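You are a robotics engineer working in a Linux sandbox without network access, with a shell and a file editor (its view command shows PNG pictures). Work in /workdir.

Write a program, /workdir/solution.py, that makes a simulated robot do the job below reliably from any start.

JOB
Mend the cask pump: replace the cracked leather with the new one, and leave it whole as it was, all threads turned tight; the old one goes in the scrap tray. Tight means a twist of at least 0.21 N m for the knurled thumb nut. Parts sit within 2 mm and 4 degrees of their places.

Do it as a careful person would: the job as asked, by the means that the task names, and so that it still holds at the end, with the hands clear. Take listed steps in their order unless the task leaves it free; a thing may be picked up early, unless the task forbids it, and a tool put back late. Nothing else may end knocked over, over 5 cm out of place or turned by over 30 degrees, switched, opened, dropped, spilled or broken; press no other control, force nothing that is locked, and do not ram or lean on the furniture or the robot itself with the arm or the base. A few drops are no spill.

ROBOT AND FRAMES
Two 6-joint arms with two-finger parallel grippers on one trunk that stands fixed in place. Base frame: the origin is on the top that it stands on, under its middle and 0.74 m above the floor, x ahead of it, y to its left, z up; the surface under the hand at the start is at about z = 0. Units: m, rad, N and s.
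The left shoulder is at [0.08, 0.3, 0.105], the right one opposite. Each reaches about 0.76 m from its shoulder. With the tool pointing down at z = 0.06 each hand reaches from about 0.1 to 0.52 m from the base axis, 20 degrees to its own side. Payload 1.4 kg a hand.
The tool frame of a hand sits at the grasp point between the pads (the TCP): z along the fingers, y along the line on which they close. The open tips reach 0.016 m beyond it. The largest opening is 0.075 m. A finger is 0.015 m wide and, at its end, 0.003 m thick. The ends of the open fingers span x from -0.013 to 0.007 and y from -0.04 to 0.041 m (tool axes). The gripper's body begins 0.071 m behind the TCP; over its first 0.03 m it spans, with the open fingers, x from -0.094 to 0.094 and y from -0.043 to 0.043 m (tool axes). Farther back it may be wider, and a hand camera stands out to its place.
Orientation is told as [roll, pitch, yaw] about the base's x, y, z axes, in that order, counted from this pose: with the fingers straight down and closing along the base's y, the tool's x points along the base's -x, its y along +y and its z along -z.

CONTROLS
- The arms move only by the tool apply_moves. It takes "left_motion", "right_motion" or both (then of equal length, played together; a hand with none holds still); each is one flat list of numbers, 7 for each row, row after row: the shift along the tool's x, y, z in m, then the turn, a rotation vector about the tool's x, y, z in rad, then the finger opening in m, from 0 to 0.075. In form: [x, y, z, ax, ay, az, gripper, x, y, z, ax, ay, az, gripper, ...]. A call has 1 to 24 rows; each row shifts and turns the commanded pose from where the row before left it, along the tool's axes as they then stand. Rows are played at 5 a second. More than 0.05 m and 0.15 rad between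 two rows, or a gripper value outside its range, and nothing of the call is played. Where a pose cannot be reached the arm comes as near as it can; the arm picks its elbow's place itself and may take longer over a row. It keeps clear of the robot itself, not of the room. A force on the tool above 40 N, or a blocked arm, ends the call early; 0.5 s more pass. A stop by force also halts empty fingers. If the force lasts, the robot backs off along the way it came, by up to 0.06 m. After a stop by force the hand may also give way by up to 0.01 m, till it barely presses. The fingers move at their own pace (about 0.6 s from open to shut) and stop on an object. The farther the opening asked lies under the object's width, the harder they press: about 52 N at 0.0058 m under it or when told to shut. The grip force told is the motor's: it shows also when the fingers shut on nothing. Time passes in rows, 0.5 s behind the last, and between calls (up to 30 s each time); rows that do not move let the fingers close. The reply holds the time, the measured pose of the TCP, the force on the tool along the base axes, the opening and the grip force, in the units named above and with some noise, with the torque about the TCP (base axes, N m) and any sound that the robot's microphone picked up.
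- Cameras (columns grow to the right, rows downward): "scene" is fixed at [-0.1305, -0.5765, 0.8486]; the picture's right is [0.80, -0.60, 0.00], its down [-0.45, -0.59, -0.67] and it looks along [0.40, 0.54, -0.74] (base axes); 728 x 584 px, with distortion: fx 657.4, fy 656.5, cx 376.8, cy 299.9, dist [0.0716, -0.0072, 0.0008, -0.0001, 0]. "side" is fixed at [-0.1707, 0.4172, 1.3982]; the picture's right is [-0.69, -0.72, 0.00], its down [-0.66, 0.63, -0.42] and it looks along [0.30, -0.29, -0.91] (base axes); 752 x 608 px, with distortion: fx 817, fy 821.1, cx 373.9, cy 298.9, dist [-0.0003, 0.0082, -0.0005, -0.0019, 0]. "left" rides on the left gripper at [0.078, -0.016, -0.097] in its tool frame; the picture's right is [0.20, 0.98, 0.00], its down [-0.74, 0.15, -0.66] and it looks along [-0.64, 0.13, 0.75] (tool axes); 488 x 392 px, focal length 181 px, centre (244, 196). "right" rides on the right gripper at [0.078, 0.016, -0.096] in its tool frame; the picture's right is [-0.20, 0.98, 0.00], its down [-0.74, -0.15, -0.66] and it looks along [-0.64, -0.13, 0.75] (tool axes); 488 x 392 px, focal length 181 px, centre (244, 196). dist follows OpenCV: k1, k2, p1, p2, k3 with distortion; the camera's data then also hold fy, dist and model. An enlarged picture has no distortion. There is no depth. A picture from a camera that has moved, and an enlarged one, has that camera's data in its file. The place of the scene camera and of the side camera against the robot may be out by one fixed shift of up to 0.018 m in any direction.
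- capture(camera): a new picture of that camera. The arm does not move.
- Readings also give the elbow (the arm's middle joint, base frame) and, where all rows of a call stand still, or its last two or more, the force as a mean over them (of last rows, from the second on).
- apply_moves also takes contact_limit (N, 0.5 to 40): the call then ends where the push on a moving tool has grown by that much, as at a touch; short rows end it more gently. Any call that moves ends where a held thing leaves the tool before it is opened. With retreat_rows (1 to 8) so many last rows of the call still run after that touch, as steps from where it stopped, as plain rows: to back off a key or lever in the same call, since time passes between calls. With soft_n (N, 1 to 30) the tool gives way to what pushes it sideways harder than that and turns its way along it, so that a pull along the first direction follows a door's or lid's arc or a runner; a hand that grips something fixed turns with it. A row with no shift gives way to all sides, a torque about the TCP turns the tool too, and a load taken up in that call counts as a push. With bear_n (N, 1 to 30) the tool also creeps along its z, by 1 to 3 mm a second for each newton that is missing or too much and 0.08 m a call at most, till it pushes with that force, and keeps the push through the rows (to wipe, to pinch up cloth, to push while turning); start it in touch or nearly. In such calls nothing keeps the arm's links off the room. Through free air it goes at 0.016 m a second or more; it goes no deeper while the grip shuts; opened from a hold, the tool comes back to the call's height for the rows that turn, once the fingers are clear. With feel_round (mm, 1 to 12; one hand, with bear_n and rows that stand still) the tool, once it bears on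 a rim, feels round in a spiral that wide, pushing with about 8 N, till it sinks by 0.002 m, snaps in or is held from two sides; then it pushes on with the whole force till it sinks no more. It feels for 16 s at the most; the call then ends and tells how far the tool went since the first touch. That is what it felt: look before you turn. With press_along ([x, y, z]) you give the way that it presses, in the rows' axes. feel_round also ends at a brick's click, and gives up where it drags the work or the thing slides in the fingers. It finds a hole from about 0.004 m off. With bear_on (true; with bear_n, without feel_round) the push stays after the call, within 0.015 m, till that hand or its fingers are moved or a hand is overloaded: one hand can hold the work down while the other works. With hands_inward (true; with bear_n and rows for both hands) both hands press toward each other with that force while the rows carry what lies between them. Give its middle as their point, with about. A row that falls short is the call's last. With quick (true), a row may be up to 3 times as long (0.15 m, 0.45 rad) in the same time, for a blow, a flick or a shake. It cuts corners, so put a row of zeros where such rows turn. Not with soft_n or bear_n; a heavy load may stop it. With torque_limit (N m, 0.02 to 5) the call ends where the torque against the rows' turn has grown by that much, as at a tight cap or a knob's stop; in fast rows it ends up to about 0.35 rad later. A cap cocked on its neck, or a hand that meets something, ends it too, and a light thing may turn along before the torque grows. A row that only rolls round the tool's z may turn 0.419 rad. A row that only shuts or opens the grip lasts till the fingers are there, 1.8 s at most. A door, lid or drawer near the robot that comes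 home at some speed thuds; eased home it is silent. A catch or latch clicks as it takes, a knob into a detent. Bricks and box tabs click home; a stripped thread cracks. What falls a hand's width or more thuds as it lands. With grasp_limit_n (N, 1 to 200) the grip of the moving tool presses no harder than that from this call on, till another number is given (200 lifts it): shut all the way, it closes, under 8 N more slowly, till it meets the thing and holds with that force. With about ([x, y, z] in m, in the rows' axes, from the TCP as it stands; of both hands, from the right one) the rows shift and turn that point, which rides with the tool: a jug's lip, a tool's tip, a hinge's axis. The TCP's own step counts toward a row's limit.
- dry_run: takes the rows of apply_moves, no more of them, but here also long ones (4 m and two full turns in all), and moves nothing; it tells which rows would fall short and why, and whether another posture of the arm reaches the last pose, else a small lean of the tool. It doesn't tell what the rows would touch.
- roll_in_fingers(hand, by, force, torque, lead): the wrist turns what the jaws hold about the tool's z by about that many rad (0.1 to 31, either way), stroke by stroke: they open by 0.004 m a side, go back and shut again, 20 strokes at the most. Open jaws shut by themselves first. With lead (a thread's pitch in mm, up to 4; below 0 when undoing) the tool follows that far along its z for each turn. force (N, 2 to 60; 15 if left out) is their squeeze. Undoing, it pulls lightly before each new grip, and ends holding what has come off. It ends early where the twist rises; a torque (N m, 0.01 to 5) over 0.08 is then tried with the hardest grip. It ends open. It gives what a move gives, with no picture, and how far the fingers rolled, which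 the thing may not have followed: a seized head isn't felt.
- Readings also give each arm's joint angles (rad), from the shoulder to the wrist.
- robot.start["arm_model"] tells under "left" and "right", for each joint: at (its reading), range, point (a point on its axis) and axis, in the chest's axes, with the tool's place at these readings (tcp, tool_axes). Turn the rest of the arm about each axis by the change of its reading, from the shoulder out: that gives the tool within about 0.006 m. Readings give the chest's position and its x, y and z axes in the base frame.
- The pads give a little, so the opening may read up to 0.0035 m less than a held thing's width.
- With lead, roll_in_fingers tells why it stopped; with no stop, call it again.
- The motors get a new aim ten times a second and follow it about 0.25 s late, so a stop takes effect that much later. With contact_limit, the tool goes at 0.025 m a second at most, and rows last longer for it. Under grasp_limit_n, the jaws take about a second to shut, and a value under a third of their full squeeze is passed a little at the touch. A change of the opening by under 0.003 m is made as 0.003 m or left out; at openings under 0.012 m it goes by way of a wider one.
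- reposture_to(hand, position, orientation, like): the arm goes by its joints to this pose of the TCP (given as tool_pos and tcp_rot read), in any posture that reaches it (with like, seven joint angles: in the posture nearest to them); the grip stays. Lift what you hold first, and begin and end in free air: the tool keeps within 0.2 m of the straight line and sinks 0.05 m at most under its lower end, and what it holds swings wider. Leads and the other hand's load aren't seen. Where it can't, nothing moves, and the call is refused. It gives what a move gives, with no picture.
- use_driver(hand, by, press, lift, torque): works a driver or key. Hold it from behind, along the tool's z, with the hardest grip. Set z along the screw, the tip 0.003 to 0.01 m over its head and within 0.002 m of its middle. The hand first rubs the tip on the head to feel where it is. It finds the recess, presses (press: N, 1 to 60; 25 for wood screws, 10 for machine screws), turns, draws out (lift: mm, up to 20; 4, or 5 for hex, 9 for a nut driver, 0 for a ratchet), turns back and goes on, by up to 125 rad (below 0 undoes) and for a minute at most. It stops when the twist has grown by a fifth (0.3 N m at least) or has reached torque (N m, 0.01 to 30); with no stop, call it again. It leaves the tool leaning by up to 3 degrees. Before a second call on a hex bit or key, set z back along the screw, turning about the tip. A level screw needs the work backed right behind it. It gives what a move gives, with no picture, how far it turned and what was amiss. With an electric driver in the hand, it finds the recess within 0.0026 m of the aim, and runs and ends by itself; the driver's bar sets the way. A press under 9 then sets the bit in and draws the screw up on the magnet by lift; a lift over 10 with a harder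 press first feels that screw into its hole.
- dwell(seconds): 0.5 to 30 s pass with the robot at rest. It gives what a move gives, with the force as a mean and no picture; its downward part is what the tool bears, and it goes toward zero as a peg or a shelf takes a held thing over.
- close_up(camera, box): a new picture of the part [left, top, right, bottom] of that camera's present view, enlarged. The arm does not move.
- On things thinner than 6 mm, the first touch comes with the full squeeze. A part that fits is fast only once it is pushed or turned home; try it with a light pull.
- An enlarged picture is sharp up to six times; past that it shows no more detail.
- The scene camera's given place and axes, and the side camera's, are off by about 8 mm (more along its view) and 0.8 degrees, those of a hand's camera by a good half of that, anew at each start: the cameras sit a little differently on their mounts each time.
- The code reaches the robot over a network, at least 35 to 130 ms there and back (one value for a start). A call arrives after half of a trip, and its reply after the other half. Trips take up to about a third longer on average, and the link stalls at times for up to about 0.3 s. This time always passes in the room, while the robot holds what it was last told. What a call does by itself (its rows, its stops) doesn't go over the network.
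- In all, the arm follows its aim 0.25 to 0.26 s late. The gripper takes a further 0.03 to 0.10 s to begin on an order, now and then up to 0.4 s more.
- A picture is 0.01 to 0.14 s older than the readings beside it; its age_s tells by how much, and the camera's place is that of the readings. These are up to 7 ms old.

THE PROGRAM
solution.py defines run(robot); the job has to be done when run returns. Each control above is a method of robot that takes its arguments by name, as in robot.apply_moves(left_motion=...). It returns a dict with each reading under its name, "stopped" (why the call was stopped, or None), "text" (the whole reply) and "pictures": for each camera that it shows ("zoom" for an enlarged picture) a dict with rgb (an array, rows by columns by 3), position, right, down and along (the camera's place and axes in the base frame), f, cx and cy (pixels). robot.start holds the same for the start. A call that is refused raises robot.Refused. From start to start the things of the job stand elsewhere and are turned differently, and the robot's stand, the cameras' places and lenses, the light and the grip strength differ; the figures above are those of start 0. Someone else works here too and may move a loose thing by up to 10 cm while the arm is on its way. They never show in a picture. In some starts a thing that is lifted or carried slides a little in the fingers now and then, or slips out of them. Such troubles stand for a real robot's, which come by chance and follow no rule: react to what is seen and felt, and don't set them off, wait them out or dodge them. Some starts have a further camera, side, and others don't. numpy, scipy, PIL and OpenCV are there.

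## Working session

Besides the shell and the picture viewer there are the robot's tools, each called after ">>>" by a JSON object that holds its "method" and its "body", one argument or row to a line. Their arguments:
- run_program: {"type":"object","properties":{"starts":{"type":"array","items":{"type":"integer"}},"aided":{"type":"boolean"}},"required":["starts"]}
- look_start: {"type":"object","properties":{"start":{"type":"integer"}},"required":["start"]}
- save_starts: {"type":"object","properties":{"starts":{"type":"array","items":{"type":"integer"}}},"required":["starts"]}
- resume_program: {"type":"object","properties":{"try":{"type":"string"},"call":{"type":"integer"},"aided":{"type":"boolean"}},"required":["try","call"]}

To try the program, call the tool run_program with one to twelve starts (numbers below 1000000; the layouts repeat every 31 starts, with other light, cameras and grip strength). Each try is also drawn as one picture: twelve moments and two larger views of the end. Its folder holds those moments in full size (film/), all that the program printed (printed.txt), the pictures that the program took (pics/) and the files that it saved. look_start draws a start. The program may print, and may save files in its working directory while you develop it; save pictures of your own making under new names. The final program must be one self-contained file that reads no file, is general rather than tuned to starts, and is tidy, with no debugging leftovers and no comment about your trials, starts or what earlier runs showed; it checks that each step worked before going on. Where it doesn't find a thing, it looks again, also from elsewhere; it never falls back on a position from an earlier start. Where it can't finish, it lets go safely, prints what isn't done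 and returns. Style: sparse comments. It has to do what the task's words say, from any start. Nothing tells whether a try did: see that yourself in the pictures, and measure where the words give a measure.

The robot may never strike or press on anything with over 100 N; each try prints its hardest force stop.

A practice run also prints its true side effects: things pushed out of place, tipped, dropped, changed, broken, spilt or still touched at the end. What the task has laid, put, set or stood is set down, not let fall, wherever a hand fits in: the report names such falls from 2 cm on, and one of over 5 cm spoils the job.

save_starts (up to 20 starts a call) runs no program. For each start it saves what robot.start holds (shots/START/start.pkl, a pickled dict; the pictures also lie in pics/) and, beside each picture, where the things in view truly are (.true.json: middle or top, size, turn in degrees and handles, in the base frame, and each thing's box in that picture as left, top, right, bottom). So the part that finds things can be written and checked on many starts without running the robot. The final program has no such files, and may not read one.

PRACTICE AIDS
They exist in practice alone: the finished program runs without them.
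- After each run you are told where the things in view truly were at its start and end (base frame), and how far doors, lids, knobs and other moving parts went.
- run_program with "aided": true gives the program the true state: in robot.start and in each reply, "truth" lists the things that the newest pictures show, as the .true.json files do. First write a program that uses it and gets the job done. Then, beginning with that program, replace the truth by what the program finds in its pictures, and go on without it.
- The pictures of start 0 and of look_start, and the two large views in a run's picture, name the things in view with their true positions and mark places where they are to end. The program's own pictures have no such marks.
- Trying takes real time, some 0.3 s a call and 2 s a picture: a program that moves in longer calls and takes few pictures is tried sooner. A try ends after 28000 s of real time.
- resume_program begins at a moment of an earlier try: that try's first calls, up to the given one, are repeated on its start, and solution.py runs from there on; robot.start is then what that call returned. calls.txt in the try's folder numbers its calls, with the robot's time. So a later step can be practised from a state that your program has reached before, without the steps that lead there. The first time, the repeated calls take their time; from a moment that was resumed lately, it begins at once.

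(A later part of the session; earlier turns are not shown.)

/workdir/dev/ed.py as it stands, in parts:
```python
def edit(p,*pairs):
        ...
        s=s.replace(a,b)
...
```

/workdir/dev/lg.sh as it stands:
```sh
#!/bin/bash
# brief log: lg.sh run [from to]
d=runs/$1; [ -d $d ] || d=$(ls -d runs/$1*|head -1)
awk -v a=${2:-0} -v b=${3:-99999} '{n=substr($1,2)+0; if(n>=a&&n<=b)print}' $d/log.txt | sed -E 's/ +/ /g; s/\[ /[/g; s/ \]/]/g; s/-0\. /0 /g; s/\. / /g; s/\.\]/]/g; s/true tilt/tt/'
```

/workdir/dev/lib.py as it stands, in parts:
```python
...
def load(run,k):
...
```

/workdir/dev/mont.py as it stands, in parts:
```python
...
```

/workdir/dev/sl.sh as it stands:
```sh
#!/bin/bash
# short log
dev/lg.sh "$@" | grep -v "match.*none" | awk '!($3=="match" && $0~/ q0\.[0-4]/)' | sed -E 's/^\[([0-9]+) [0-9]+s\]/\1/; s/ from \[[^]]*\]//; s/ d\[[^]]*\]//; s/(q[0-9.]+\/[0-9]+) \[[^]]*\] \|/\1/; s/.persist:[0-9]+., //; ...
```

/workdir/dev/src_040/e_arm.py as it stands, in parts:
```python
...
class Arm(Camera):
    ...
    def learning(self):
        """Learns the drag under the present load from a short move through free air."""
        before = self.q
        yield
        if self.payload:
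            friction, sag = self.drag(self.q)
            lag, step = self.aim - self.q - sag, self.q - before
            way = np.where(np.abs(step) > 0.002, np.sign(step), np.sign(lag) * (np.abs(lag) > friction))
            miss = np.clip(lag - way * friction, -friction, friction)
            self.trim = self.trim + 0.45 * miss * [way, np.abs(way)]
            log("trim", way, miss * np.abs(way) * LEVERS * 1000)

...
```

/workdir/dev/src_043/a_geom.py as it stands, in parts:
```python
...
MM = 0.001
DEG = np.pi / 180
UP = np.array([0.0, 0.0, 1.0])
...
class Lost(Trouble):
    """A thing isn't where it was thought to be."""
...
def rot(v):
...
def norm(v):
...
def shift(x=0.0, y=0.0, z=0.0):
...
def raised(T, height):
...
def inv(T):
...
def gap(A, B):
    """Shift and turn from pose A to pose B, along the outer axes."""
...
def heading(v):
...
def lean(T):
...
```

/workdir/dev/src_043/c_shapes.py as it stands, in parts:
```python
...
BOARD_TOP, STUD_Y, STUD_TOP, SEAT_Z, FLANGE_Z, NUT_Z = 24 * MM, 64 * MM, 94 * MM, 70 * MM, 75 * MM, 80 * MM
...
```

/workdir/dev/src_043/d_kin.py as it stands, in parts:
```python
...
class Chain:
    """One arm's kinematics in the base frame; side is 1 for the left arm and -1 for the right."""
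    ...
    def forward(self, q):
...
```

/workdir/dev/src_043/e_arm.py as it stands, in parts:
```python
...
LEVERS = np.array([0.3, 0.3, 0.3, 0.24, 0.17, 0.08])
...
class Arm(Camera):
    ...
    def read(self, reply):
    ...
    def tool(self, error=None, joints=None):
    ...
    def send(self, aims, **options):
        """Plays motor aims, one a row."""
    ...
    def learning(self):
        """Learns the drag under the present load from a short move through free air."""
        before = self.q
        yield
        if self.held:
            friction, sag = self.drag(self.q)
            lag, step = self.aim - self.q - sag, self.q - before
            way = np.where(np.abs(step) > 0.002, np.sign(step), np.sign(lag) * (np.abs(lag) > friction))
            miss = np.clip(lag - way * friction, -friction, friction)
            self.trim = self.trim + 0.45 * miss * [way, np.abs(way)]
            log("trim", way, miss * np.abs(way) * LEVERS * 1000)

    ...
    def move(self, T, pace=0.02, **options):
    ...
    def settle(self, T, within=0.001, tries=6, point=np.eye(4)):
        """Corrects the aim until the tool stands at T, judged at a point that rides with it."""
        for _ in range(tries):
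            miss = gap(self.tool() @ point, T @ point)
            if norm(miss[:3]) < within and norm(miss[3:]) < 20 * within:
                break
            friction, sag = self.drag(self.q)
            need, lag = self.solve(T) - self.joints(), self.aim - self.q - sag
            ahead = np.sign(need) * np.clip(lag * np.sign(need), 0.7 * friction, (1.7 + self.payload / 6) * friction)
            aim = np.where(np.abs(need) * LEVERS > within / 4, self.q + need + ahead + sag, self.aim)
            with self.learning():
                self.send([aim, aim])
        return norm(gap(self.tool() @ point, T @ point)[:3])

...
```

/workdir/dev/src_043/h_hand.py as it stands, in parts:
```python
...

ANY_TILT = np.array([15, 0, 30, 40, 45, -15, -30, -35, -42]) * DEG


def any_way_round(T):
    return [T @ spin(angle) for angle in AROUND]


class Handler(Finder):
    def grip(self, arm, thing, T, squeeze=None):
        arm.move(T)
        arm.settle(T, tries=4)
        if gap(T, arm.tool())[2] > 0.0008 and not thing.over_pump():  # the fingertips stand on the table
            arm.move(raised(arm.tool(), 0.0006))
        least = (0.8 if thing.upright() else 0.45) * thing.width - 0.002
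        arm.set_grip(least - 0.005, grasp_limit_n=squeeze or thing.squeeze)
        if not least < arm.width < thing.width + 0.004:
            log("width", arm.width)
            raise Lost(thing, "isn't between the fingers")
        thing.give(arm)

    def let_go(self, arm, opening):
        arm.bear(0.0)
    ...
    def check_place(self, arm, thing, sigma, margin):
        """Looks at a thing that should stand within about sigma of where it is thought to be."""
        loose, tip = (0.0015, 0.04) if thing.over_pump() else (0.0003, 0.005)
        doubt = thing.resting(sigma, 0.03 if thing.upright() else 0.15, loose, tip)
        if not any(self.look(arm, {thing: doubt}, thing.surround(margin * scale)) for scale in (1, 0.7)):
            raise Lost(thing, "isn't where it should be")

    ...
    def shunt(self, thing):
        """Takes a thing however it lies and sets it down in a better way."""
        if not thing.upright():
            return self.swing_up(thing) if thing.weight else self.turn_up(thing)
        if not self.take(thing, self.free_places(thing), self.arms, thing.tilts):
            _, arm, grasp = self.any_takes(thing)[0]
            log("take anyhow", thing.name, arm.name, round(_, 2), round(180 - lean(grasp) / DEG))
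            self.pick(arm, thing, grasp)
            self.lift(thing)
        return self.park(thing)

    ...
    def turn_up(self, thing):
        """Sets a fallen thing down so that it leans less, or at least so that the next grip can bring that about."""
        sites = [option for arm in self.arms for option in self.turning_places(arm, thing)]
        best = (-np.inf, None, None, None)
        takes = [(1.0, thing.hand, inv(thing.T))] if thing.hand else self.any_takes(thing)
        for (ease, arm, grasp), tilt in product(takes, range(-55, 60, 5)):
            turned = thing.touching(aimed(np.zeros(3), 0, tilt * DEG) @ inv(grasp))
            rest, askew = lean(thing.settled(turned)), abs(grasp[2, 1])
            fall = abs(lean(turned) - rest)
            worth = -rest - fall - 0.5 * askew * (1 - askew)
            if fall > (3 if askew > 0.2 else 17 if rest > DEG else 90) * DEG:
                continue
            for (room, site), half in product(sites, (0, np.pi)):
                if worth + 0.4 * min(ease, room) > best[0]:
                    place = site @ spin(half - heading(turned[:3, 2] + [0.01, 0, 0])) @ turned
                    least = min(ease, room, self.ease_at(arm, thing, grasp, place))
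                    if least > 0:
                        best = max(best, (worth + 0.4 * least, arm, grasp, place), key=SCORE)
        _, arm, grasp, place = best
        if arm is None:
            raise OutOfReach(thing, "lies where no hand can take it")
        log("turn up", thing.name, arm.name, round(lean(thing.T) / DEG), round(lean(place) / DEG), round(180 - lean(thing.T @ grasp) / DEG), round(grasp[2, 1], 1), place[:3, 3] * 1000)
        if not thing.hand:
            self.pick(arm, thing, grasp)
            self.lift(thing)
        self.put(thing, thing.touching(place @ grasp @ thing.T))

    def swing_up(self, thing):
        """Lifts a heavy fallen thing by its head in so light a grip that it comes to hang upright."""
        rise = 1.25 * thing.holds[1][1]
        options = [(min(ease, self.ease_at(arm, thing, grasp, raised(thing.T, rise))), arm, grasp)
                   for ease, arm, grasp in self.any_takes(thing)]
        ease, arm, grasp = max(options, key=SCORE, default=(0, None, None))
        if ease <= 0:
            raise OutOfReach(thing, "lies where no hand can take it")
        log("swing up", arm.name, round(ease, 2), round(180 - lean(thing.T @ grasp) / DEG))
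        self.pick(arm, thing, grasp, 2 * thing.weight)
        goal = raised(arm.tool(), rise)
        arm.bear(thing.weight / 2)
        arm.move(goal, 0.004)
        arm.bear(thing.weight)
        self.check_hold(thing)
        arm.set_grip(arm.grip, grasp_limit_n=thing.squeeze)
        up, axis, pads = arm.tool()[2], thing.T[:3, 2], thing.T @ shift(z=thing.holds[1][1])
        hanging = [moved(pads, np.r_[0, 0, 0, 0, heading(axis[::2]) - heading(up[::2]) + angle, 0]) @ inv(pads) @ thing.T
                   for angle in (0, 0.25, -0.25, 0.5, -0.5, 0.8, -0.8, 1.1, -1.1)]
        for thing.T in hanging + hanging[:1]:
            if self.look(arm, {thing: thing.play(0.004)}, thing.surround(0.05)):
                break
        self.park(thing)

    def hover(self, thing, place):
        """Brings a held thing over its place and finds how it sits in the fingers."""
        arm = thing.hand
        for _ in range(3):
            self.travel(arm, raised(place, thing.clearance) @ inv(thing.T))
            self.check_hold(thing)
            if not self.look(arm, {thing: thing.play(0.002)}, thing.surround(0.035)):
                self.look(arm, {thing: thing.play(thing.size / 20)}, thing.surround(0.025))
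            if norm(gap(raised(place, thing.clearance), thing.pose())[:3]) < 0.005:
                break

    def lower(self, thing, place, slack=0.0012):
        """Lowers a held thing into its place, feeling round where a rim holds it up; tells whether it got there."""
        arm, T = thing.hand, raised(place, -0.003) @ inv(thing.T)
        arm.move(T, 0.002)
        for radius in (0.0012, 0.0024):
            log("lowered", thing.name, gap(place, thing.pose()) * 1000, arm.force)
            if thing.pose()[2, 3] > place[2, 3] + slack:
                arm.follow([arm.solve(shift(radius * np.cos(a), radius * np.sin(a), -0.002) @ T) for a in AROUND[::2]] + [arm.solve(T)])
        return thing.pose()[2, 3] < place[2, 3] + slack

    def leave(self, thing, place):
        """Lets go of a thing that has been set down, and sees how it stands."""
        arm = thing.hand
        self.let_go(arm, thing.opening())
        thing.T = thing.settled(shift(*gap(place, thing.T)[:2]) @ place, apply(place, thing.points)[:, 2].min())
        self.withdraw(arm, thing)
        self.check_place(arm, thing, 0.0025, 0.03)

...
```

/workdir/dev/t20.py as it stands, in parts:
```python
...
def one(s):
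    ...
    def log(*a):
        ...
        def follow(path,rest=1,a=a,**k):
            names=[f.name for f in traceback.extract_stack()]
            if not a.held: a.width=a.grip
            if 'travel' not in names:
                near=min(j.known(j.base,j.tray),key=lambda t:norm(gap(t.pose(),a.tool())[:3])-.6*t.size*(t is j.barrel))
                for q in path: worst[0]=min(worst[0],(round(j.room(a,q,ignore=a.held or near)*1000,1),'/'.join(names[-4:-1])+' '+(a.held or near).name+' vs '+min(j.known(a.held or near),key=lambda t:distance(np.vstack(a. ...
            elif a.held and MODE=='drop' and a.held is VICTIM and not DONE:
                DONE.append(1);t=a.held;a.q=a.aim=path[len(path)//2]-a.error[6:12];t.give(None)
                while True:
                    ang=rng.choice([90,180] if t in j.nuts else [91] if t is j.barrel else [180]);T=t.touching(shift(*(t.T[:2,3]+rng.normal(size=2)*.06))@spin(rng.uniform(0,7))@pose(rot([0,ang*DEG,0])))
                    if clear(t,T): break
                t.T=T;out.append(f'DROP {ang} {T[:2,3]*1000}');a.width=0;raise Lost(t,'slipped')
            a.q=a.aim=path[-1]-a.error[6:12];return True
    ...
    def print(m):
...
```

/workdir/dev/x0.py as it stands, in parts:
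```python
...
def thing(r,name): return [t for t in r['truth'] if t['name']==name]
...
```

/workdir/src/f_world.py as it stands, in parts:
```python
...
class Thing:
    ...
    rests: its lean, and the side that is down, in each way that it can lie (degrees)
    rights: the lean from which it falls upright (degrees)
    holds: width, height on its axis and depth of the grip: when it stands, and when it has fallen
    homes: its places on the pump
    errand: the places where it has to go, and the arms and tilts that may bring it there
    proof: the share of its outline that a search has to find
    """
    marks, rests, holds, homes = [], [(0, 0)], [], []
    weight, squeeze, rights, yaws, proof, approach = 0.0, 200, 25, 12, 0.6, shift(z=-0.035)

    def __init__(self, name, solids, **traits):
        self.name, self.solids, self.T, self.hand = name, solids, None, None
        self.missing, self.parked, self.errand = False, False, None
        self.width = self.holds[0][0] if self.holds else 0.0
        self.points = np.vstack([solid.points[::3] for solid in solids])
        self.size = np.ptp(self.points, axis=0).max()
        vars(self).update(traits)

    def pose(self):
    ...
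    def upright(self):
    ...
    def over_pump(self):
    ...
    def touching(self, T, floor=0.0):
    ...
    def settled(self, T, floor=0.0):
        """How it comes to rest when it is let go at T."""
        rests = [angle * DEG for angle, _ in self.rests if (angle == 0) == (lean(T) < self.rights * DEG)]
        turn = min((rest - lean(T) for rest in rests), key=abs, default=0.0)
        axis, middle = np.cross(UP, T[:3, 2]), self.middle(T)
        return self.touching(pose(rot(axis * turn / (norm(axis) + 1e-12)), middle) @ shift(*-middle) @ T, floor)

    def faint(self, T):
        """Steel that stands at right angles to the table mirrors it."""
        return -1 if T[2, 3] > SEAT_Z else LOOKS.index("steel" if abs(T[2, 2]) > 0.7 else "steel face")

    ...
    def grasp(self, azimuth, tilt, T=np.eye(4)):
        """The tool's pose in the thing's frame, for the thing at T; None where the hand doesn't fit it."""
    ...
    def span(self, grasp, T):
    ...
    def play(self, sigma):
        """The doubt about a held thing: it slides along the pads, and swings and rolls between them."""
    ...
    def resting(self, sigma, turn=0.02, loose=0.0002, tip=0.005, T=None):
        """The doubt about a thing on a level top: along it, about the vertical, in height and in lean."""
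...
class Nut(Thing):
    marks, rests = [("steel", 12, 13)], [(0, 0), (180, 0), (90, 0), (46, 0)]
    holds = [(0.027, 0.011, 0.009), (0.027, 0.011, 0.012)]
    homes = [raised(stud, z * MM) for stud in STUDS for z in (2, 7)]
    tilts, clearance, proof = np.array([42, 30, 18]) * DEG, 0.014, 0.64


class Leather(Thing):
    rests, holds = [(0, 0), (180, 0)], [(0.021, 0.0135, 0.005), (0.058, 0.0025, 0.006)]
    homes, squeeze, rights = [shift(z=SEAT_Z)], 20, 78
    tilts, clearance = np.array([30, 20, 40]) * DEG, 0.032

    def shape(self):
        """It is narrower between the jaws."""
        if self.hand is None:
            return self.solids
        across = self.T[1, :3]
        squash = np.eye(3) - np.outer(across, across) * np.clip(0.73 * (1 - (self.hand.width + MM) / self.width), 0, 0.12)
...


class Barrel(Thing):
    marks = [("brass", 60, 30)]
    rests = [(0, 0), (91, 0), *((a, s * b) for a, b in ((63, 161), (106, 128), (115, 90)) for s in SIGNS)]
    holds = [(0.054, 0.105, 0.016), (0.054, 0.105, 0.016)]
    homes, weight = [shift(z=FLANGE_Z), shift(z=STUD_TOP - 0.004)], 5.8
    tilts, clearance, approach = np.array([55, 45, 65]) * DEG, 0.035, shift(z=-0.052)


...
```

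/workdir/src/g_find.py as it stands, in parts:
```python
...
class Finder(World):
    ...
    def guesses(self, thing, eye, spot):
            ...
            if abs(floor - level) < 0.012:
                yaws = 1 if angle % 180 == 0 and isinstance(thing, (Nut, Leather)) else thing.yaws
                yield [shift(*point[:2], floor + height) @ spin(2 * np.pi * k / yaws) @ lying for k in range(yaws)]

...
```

View /tmp/m.png

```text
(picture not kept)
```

```bash
cd /workdir && cat > dev/t38.py <<'E'
exec(open('dev/lib.py').read())
F=sorted(glob.glob('runs/046_*/id.pkl'));W,H=270,270;im=np.full((len(F)*H,6*W,3),255,np.uint8);ch=Chain(-1,(.06,-.3));k=LEVERS*1000
for c,f in enumerate(F):
    q0,fr,sag,D=pickle.load(open(f,'rb'));A=np.array([d[1] for d in D]);Q=np.array([d[2] for d in D]);tag=np.array([d[0] for d in D])
    for j in range(6):
        P=lambda x,v:np.int32(np.c_[j*W+W/2+x*12,c*H+H/2-v*12])
        for g in(-10,-5,0,5,10): cv2.polylines(im,[P(np.array([-10,10]),np.array([g,g])),P(np.array([g,g]),np.array([-10,10]))],0,(220,220,220))
        m=tag=='stair';p=P(Q[m,j],(A-Q)[m,j]);cv2.polylines(im,[p],0,(255,0,0))
        for t,col in(('stair',(255,0,0)),('ramp',(0,0,255)),('step',(0,160,0))):
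            for p in P(Q[tag==t,j],(A-Q)[tag==t,j]): cv2.circle(im,tuple(p.tolist()),2,col,-1)
    for t in('dither1','dither2'):
        E=np.array([gap(ch.forward(q0+a/k),ch.forward(q0+q/k))[:3]*1000 for a,q in zip(A[tag==t],Q[tag==t])]);print(t,E.mean(0),E.std(0))
cv2.imwrite('/tmp/m.png',im)
E
python dev/t38.py
```

```text
dither1 [ 1.5  0.5 -1.8] [0.7 0.8 1.5]
dither2 [ 0.8  0.5 -0. ] [0.6 0.7 1.7]
dither1 [ 0.1 -0.4 -1.3] [0.8 0.5 0.9]
dither2 [ 0.3 -0.1 -0.1] [0.3 0.2 1. ]
dither1 [-0.3 -0.6 -0.8] [1.2 0.4 1.2]
dither2 [0.9 0.  0.3] [0.7 0.3 0.5]
```

View /tmp/m.png

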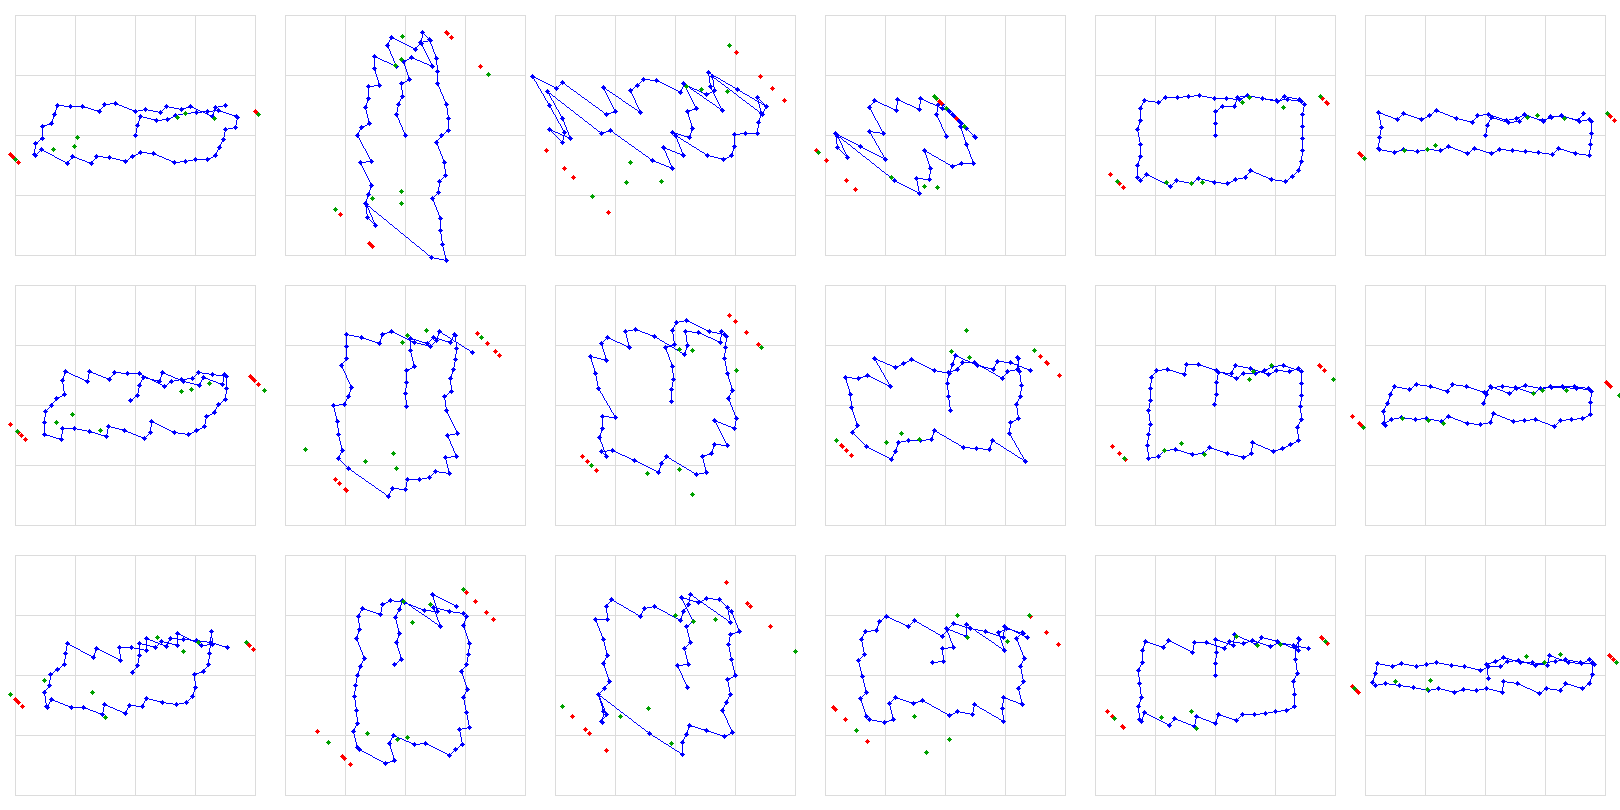

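```bash
cd /workdir && W=170 dev/sl.sh 043_start28 868 912 | head -30; ls runs/043_start28/film; cd runs/043_start28; python ../../dev/mont.py /tmp/m.png 2 760 $(ls match090[0-8].jpg | tail -2)
```

```text
868 STOP left stopped in row 11 (left hand): the held thing left the tool; the commanded pose is now the measured one []
869 TROUBLE the barrel slipped out [refit_barrel, hover, travel, spy_follow, follow, send, lose]
876 match barrel q0.53 at [8.7 -216.5 71.4] lean 115 yaw -119 err[-0.8 3.7 2.3] tt 115
877 match barrel q0.57 at [8 -214.2 72.8] lean 115 yaw -119 err[-1.4 6 3.7] tt 115
882 match barrel q0.54 at [6.1 -218 72.8] lean 115 yaw -121 err[-1.5 4 3.6] tt 115
883 match barrel q0.53 at [6.5 -220.2 71.4] lean 115 yaw -122 err[-1 1.9 2.2] tt 115
895 match barrel q0.61 at [9.5 -220.6 70] lean 115 yaw -121 err[1.9 1.3 0.8] tt 115
896 match barrel q0.63 at [9.6 -220.5 70.2] lean 115 yaw -121 err[1.9 1.4 0.9] tt 115
898 match barrel q0.60 at [5.2 -219.3 72.7] lean 115 yaw 57 err[-20.5 -26.1 3.6] tt 115
899 match barrel q0.60 at [5.8 -221 71.5] lean 115 yaw -122 err[-0.9 1.9 2.2] tt 115
900 match barrel q0.64 at [5.2 -219.3 72.6] lean 115 yaw 58 err[-20.5 -26.3 3.5] tt 115
908 match barrel q0.66 at [7.1 -223.6 70] lean 115 yaw -122 err[0.4 -0.8 0.8] tt 115
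908 TROUBLE the barrel lies where no hand can take it [refit_barrel, set_aside, shunt, swing_up, any_takes]
912 match barrel q0.53 at [5.3 -218.1 73.2] lean 115 yaw 58 err[-20.5 -25.5 4.1] tt 115
00_0s.png
01_72s.png
02_153s.png
03_379s.png
04_650s.png
05_892s.png
06_1223s.png
07_1705s.png
08_2220s.png
09_2736s.png
10_3210s.png
11_3679s.png
```

View /tmp/m.png

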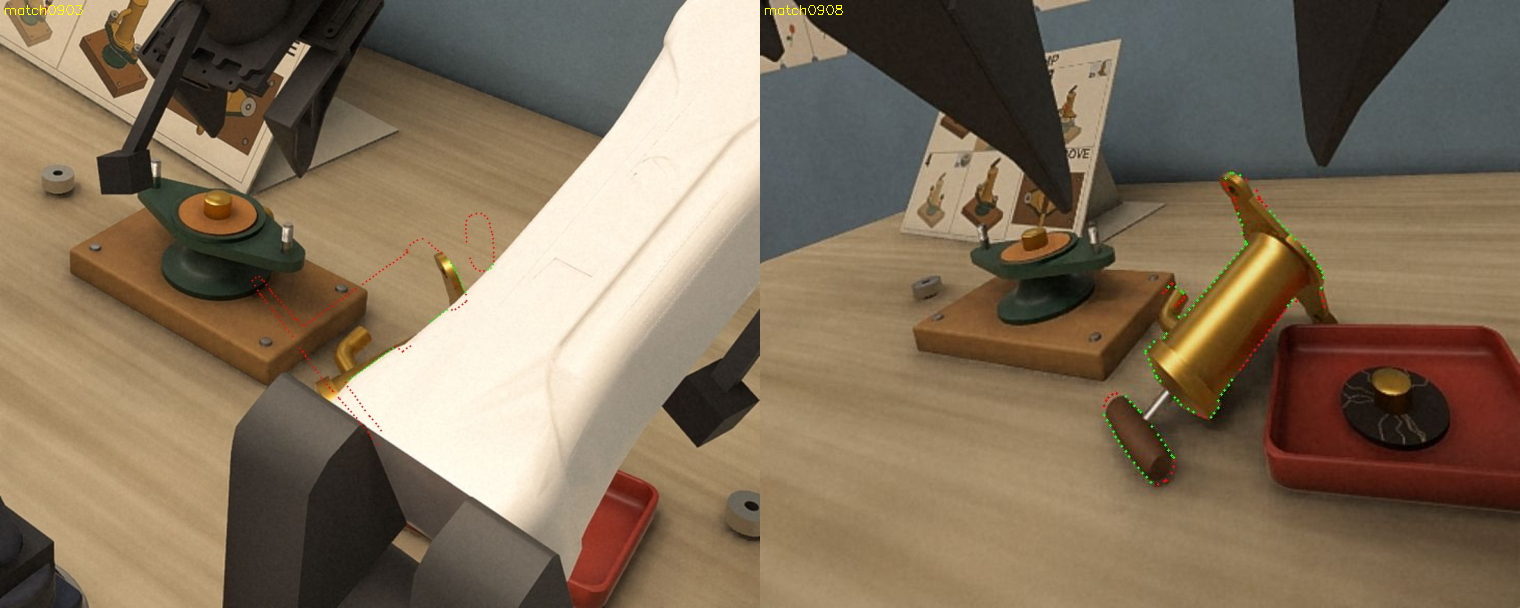

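```bash
cd /workdir && cd runs/043_start29; python ../../dev/mont.py /tmp/m.png 3 520 fit1580.jpg fit1595.jpg fit1598.jpg; cd ../..; W=170 dev/sl.sh 043_start29 1600 1700 | grep -v trim | head -40; W=170 dev/sl.sh 043_start29 738 752
```

```text
1605 lowered nut [-0.1 4.8 5.4 21.6 3.5 2.6] [1.8 -2.8 6.1]
1606 lowered nut [1 3.6 5.4 32.3 -7.4 -3.4] [-2.5 0.3 4.7]
1609 look r FAIL q0.92/265 nut q0.23/97 at[-0.4 -64.2 98.5] lean 0.4 err[7.6 2.8 -0] tt 0
1616 lowered nut [-0.3 0.5 4.8 9.5 2.9 -1.7] [0.8 -4.4 8.4]
1617 lowered nut [-0.3 1.4 5.3 16.5 -11.3 -2] [-2 -2.6 4.1]
1620 look r FAIL q0.89/272 nut q0.24/97 at[1.9 -62.6 100.2] lean 0.6 err[6.8 2.4 -0.3] tt 1
1624 lowered nut [-0.9 2.2 5 11 -0.1 1.8] [0.4 -4.3 9.1]
1625 lowered nut [-0.4 2 5.3 21.8 -8.7 0.1] [-2.1 -0.8 2.8]
1628 look r FAIL q0.88/272 nut q0.23/97 at[1 -64.3 99.4] lean 0.7 err[6.9 2.8 -0.1] tt 1
1632 lowered nut [-0.6 4 5.1 24.5 8.6 4.2] [0.8 -1.7 6.4]
1633 lowered nut [-0.4 3.9 5.2 27.2 -6 3.1] [-1.8 -1.3 3]
1636 look r FAIL q0.92/273 nut q0.23/97 at[2.2 -63.3 102.9] lean 1.2 err[7 2.7 0.4] tt 1
1643 lowered nut [0.2 3.6 5.2 18.5 0.5 1.1] [0.5 -1.6 5.6]
1644 lowered nut [0.8 3.1 5.2 19.5 -1.5 -6] [-1.7 -1.3 4.3]
1647 look r FAIL q0.89/268 nut q0.23/93 at[1.5 -63.7 97.2] lean 0.6 err[7.4 2.3 -0.3] tt 1
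1654 lowered nut [-0.4 2.8 5 15.5 4.3 2] [1.1 -3.2 5.9]
1655 lowered nut [-0.1 2.9 5.1 19.5 -8.3 1.5] [-1.8 -0.3 2.5]
1656 TROUBLE a nut doesnt go over its stud [put_on_nuts, run_down, set_on]
1659 look r OK q0.00/0 nut q0.47/58 at[251.9 -255.9 21.2] lean 0.8 err[5.1 -8 0.7] tt 2
1662 look r OK q0.00/0 nut q0.43/49 at[255.1 -254.3 22.5] lean 0.6 err[5.1 -7.3 0] tt 3
1665 look r FAIL q0.00/0 nut q0.31/39 at[254.2 -254.6 20.6] lean 1.3 err[5.3 -7.7 0.1] tt 4
1666 look r FAIL q0.00/0 nut q0.31/89 at[254.5 -254.5 21.2] lean 1.4 err[5.4 -7.7 0.6] tt 4
1668 look r OK q0.00/0 nut q0.39/72 at[255.7 -255.7 16.6] lean 1.5 err[4.5 -7.9 0.1] tt 4
1669 lowered nut [8 15.7 5.6 20.4 -7.3 14.9] [0.4 1 0.6]
1675 look r OK q0.00/0 nut q0.87/100 at[259 -245.7 0.1] lean 0.0 err[3 -1.7 -0.4] tt 0
1675 strokes right 45 40 110 10.7
1675 take nut right 0.16 2 45
1678 look r OK q0.00/0 nut q0.92/71 at[258.4 -246.4 0.1] lean 0.0 err[2.4 -2.4 -0.4] tt 0
1681 look r OK q0.00/0 nut q0.84/93 at[257.9 -245.8 0.1] lean 0.1 err[1.9 -1.8 -0.4] tt 0
1683 look r OK q0.00/0 nut q0.97/98 at[257.9 -246.2 0.1] lean 0.1 err[1.8 -2.2 -0.4] tt 0
1693 look r OK q0.94/193 nut q0.83/66 at[2 -64.3 107] lean 0.1 err[1 0.7 -0.5] tt 0
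1695 look r OK q0.91/262 nut q0.91/90 at[-0.7 -63.3 98] lean 0.4 err[0.3 0.7 -0.5] tt 0
749 TROUBLE there is no free way for the right arm [scrap_old_leather, hover, travel]
752 look r OK q1.00/22 cracked leather q0.92/72 at[98.5 -193.2 30.4] lean 0.8 err[2.6 0.8 -0.9] tt 1
```

View /tmp/m.png

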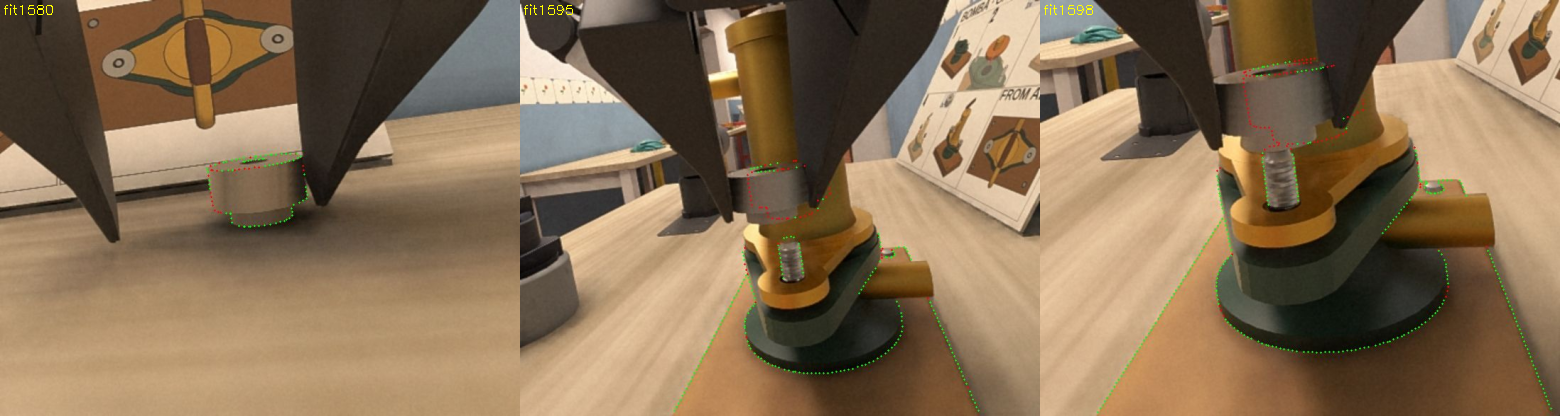

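```bash
cd /workdir && sed -n 736,752p runs/043_start29/calls.txt | tr '\n' ';'; W=170 dev/sl.sh 043_start29 720 790 | grep -v trim| cut -c1-150;  W=170 dev/sl.sh 040_start29 700 800 | grep -E "take cr|STOP|tray"; for d in runs/043_*; do awk -v d=$d '$4=="dry_run"{n++; next} {if(n>2) printf "%s@%s:%d ", substr(d,10),$1,n; n=0}' $d/calls.txt; done | cut -c1-900
```

```text
736 1028.4 s apply_moves;737 1029.4 s apply_moves;738 1030.3 s apply_moves;739 1031.3 s apply_moves;740 1033.7 s apply_moves;741 1036.7 s apply_moves;742 1037.5 s dry_run;743 1037.7 s dry_run;744 1037.8 s dry_run;745 1038.0 s dry_run;746 1038.1 s dry_run;747 1038.2 s dry_run;748 1038.4 s dry_run;749 1038.5 s dry_run;750 1039.3 s dry_run;751 1043.3 s apply_moves;752 1043.4 s close_up;723 look l OK q0.00/0 barrel q0.91/172 at[249.1 -22.9 0.1] lean 0.1 err[1.4 4.2 0.2] tt 0
723 STEP 3 scrap_old_leather cpu 51
723 take cracked leather right 0.53 45 40
729 look r OK q0.96/228 cracked leather q0.88/32 at[0.6 0.4 70] lean 0.1 err[0.6 0.3 -0.3] tt 0
732 look r OK q0.98/331 cracked leather q0.84/50 at[0.3 0.3 69.9] lean 0.2 err[0.3 0.3 -0.3] tt 0
734 look r OK q0.96/338 cracked leather q0.87/53 at[0.4 0.3 69.9] lean 0.2 err[0.4 0.3 -0.4] tt 0
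749 TROUBLE there is no free way for the right arm [scrap_old_leather, hover, travel]
752 look r OK q1.00/22 cracked leather q0.92/72 at[98.5 -193.2 30.4] lean 0.8 err[2.6 0.8 -0.9] tt 1
754 look r OK q0.00/0 cracked leather q0.76/88 at[95.8 -197.7 5.1] lean 0.4 err[2.9 -0.7 -1.1] tt 0
755 lowered cracked leather [-1.2 -1.5 -1.9 -3.6 3.4 -0.3] [-3.4 0.4 5.6]
761 look r OK q0.00/0 cracked leather q0.88/126 at[97.3 -199.4 -0.1] lean 0.1 err[2.3 -2.4 -0.3] tt 0
761 take cracked leather right 0.99 50 20
764 look r OK q1.00/71 cracked leather q0.98/84 at[96.3 -196.9 -0.1] lean 0.1 err[1.4 0.1 -0.3] tt 0
767 look r OK q1.00/22 cracked leather q0.98/121 at[96.3 -196.9 -0.1] lean 0.4 err[1.3 0.1 -0.3] tt 0
769 look r OK q0.00/3 cracked leather q0.95/105 at[96.1 -197.9 -0.2] lean 0.4 err[1.1 -0.9 -0.4] tt 0
775 look r OK q0.00/0 cracked leather q0.97/73 at[-39.4 -271.6 70.2] lean 0.6 err[0.7 -4.6 -2.1] tt 0
776 look r OK q1.00/28 tray q0.97/138 at[-39.3 -270.4 -0] lean 0.4 err[0.8 -0.3 -0] tt 0
779 look r OK q0.00/0 cracked leather q0.96/80 at[-40.5 -275 34.2] lean 1.4 err[-0.5 -5.8 -2] tt 1
782 look r OK q0.00/0 cracked leather q0.95/77 at[-40.5 -269.7 35.6] lean 0.6 err[-0.4 -5.7 -1.6] tt 0
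784 look r OK q0.00/0 cracked leather q0.97/90 at[-38.9 -270.9 11.9] lean 0.6 err[-0.9 -5.9 -2.3] tt 0
785 lowered cracked leather [-1.4 0 -1.9 -2.1 3.2 -2.7] [0.2 0.7 4.9]
790 look r OK q0.00/0 cracked leather q0.99/128 at[-40 -269.9 3.7] lean 0.1 err[0 -4.9 -0.5] tt 0
790 STEP 4 seat_new_leather cpu 57
724 take cracked leather right 0.9 45 30
743 look r OK q0.00/0 tray q0.87/151 at[-39.6 -274 -0] lean 0.0 err[0.4 -4 -0] tt 0
start21@831:17 start24@869:17 start27@765:17 start27@883:3 start28@820:17 start29@751:9 start29@808:17 start29@1467:97 start29@1512:16 start41@728:17 start57@769:17 start59@882:17 start59@963:17 
```

```bash
cd /workdir && export OMP_NUM_THREADS=1 OPENBLAS_NUM_THREADS=1 && python - <<'E'
exec(open('dev/ed.py').read())
edit('e_arm.py','''        if self.held:
            friction, sag''','''        if self.payload:
            friction, sag''',
'''np.abs(need) * LEVERS > within / 4, self.q + need + ahead + sag, self.aim)
            with self.learning():
                self.send([aim, aim])''','''np.abs(need) * LEVERS > 0.0003, self.q + need + ahead + sag, self.aim)
            with self.learning():
                self.send([aim + part * (self.aim - aim) for part in (0.4, 0.12, 0, 0)])''')
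edit('f_world.py','''    weight, squeeze, rights, yaws, proof, approach = 0.0, 200, 25, 12, 0.6, shift(z=-0.035)
''','''    round, weight, squeeze, rights, yaws, proof, approach = False, 0.0, 200, 25, 12, 0.6, shift(z=-0.035)
''','''    tilts, clearance, proof = np.array([42, 30, 18]) * DEG, 0.014, 0.64
''','''    round, tilts, clearance, proof = True, np.array([42, 30, 18]) * DEG, 0.014, 0.64
''','''    tilts, clearance = np.array([30, 20, 40]) * DEG, 0.032
''','''    round, tilts, clearance = True, np.array([30, 20, 40]) * DEG, 0.032
''','''(0.054, 0.105, 0.016), (0.054, 0.105, 0.016)]
    homes, weight = [shift(z=FLANGE_Z), shift(z=STUD_TOP - 0.004)], 5.8
''','''(0.054, 0.105, 0.016), (0.048, 0.058, 0.01)]
    homes, weight, rights = [shift(z=FLANGE_Z), shift(z=STUD_TOP - 0.004)], 5.8, 18
''')
span('f_world.py','''        rests = [angle * DEG for angle''','''    def faint''','''        ups = [T[:3, :3] @ rot(UP * (heading(-T[2]) if self.round else side * DEG)) @ rot([0, -angle * DEG, 0]) @ UP
               for angle, side in self.rests if (angle == 0) == (lean(T) < self.rights * DEG)]
        up, middle = max(ups, key=UP.dot, default=UP), self.middle(T)
        axis = np.cross(up, UP)
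        turn = axis * np.arctan2(norm(axis), up[2]) / (norm(axis) + 1e-12)
        return self.touching(pose(rot(turn), middle) @ shift(*-middle) @ T, floor)

''')
edit('g_find.py','isinstance(thing, (Nut, Leather))','thing.round')
span('h_hand.py','    def swing_up','    def hover','')
edit('h_hand.py','self.swing_up(thing) if thing.weight else self.turn_up(thing)','self.turn_up(thing)',
'[15, 0, 30, 40, 45, -15, -30, -35, -42]','[15, 0, 30, 40, 45, 50, 55, -15, -30, -35, -42, -50, -55]',
'range(-55, 60, 5)','range(-65, 70, 5)',
'''            raise Lost(thing, "isn't between the fingers")
''','''            raise Lost(thing, "isn't between the fingers")
        if not thing.over_pump():  # the jaws have centred it
            thing.T = shift(*T[:3, 1] * (T[:3, 1] @ gap(T, arm.tool())[:3])) @ thing.T
''',
'thing.play(thing.size / 20)','thing.play(0.004 + thing.size / 40)',
'''        loose, tip = (0.0015, 0.04) if thing.over_pump() else (0.0003, 0.005)
        doubt = thing.resting(sigma, 0.03 if thing.upright() else 0.15, loose, tip)
''','''        turn, loose, tip = (0.03, 0.0003, 0.005) if thing.upright() else (0.15, thing.size / 80, thing.size / 4)
        doubt = thing.resting(sigma, turn, *(0.0015, 0.04) if thing.over_pump() else (loose, tip))
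''')
span('h_hand.py','    def lower','    def leave','''    def lower(self, thing, place, slack, push=0.0):
        """Lowers a held thing into its place, trying round about while a rim holds it up; tells whether it got there."""
        arm, aside = thing.hand, np.zeros(2)
        for probe, following in zip(PROBES, PROBES[1:]):
            arm.move(shift(*aside, -0.003) @ place @ inv(thing.T), 0.002)
            miss = gap(place, thing.pose())
            log("lowered", thing.name, miss * 1000, arm.force)
            if miss[2] > slack and push:
                arm.move(raised(arm.tool(), -0.002), push=push)
                log("pushed", thing.name, gap(place, thing.pose()) * 1000, arm.force)
            if thing.pose()[2, 3] < place[2, 3] + slack:
                return True
            aside = np.clip(aside + following - probe + 0.7 * (probe - miss[:2]), -0.005, 0.005)
            arm.move(shift(*aside, miss[2] + 0.003) @ place @ inv(thing.T), 0.002, rest=0)
        return False

''')
edit('h_hand.py','''

def any_way_round''','''PROBES = np.array([(0, 0), (0, 0), (0, 1), (0, -1), (1, 0), (-1, 0), (0, 0)]) * 1.2 * MM


def any_way_round''')
E
python dev/build.py; sed -n 1,12p src/h_hand.py; sed -i 's/\[91\] if t is j.barrel else \[180\]);T=t.touching(shift(\*(t.T\[:2,3\]+rng.normal(size=2)\*.06))@spin(rng.uniform(0,7))@pose(rot(\[0,ang\*DEG,0\])))/[91,115,63,106] if t is j.barrel else [180]);T=t.settled(shift(*(t.T[:2,3]+rng.normal(size=2)*.06))@spin(rng.uniform(0,7))@pose(rot([0,ang*DEG,0]))@spin({115:90,63:161,106:128}.get(ang,0)*DEG*rng.choice([-1,1])))/' dev/t20.py; grep -c "91,115" dev/t20.py; time timeout 560 python dev/t20.py drop 1 barrel 0 1 2 3 4 6 8 19 25 26 2>&1 | cut -c1-330
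```

```text
# ---------------------------------------------------------------- taking and placing

ANY_TILT = np.array([15, 0, 30, 40, 45, 50, 55, -15, -30, -35, -42, -50, -55]) * DEG
PROBES = np.array([(0, 0), (0, 0), (0, 1), (0, -1), (1, 0), (-1, 0), (0, 0)]) * 1.2 * MM


def any_way_round(T):
    return [T @ spin(angle) for angle in AROUND]


1
0 ok 22s 0.5 put/lower/move new leather vs pump's foot | DROP 106 [113.2  81.5]; !!the barrel slipped follow; turn up barrel L 106 61 15 -0.0; turn up barrel R 63 3 0 0.0
1 FAIL 10s 1  | DROP 115 [-93.7 137.9]; !!the barrel slipped follow; !!the barrel lies where no hand can take it any_takes
2 ok 25s 0.5 put/lower/move new leather vs pump's foot | DROP 63 [ 190.1 -250.4]; !!the barrel slipped follow; turn up barrel R 63 63 45 0.0; turn up barrel R 63 3 0 0.0
3 FAIL 10s 1  | DROP 106 [ 124.2 -124.6]; !!the barrel slipped follow; !!the barrel lies where no hand can take it turn_up
4 ok 20s 0.5 put/lower/move new leather vs pump's foot | DROP 63 [ 52.9 283.4]; !!the barrel slipped follow; turn up barrel L 63 2 15 0.0
6 FAIL 10s 1  | DROP 106 [121.9 -10.8]; !!the barrel slipped follow; !!the barrel lies where no hand can take it turn_up
8 ok 22s 0.5 put/lower/move new leather vs pump's foot | DROP 91 [ -6.9 217.8]; !!the barrel slipped follow; turn up barrel L 91 11 30 -0.0
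19 FAIL 8s 1  | DROP 91 [  79.2 -322.4]; !!the barrel slipped follow; !!the barrel lies where no hand can take it turn_up
25 ok 36s 0.5 put/lower/move new leather vs pump's foot | DROP 106 [ 169.4 -183.7]; !!the barrel slipped follow; turn up barrel R 106 66 0 -0.0; turn up barrel R 63 2 15 -0.0; !!no hand can bring the barrel to its place fetch
26 ok 25s -0.6 take/pick/move nut vs leaflet | DROP 63 [ 106.7 -245.6]; !!the barrel slipped follow; turn up barrel R 63 63 30 0.0; turn up barrel R 63 2 15 0.0
real	1m37.130s
user	3m5.909s
sys	0m0.519s
```

```bash
cd /workdir && export OMP_NUM_THREADS=1 OPENBLAS_NUM_THREADS=1 && python - <<'E'
exec(open('dev/ed.py').read())
edit('h_hand.py','''            rest, askew = lean(thing.settled(turned)), abs(grasp[2, 1])
            fall = abs(lean(turned) - rest)
''','''            settled = thing.settled(turned)
            rest, fall, askew = lean(settled), norm(gap(turned, settled)[3:]), abs(grasp[2, 1])
''','''        _, arm, grasp, place = best
''','''        _, arm, grasp, place = best
        log("turn up", "sites", len(sites), "takes", len(takes))
''')
E
time timeout 560 python dev/t20.py drop 1 barrel 1 3 6 19 25 5 7 9 10 11 12 13 2>&1 | cut -c1-330 | sed 's/put.lower.*foot//; s/!!the barrel slipped follow;//'
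```

```text
1 FAIL 9s 1  | DROP 115 [-93.7 137.9];  !!the barrel lies where no hand can take it any_takes
3 FAIL 22s 1  | DROP 106 [ 124.2 -124.6];  turn up sites 3 takes 1; !!the barrel lies where no hand can take it turn_up
6 FAIL 16s 1  | DROP 106 [121.9 -10.8];  turn up sites 3 takes 1; !!the barrel lies where no hand can take it turn_up
19 FAIL 11s 1  | DROP 91 [  79.2 -322.4];  turn up sites 0 takes 6; !!the barrel lies where no hand can take it turn_up
25 ok 26s 0.5  | DROP 106 [ 169.4 -183.7];  turn up sites 3 takes 7; turn up barrel L 106 106 55 0.0; turn up sites 3 takes 13; turn up barrel R 106 1 45 0.0
5 ok 20s 0.5  | DROP 63 [ 69.7 186.8];  turn up sites 6 takes 3; turn up barrel L 63 2 30 0.0
7 FAIL 54s 1  | DROP 106 [-38.3 160.8];  turn up sites 6 takes 2; turn up barrel L 106 106 15 0.0; turn up sites 6 takes 5; turn up barrel L 106 106 0 -0.0; turn up barrel L 106 106 0 0.0; !!the barrel doesn't come to stand on the table set_aside; turn up barrel L 106 106 15 -0.0; turn up barrel L 106
9 FAIL 40s 1  | DROP 106 [ 91.4 216. ];  turn up sites 6 takes 1; turn up barrel L 106 106 15 0.0; turn up sites 6 takes 4; turn up barrel L 106 106 0 -0.0; turn up sites 6 takes 5; turn up barrel L 106 106 15 -0.0; !!the barrel doesn't come to stand on the table set_aside; turn up barrel L 106 106 0 
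10 ok 27s 0.5  | DROP 106 [209.4 -63.9];  turn up sites 3 takes 5; turn up barrel R 106 1 55 -0.0
11 ok 36s -0.3  | DROP 115 [ 83.7 234.4];  turn up sites 6 takes 4; turn up barrel L 115 10 55 -0.0; !!no hand can bring the barrel to its place fetch
12 ok 24s 0.5  | DROP 63 [-84.3 -62.5];  turn up sites 3 takes 6; turn up barrel R 63 2 15 -0.0
13 ok 25s -8.2 grip/<lambda>/move barrel vs leaflet | DROP 106 [ 103.7 -117.6];  turn up sites 4 takes 7; turn up barrel L 106 1 50 0.0
real	2m47.122s
user	5m5.968s
sys	0m0.409s
```

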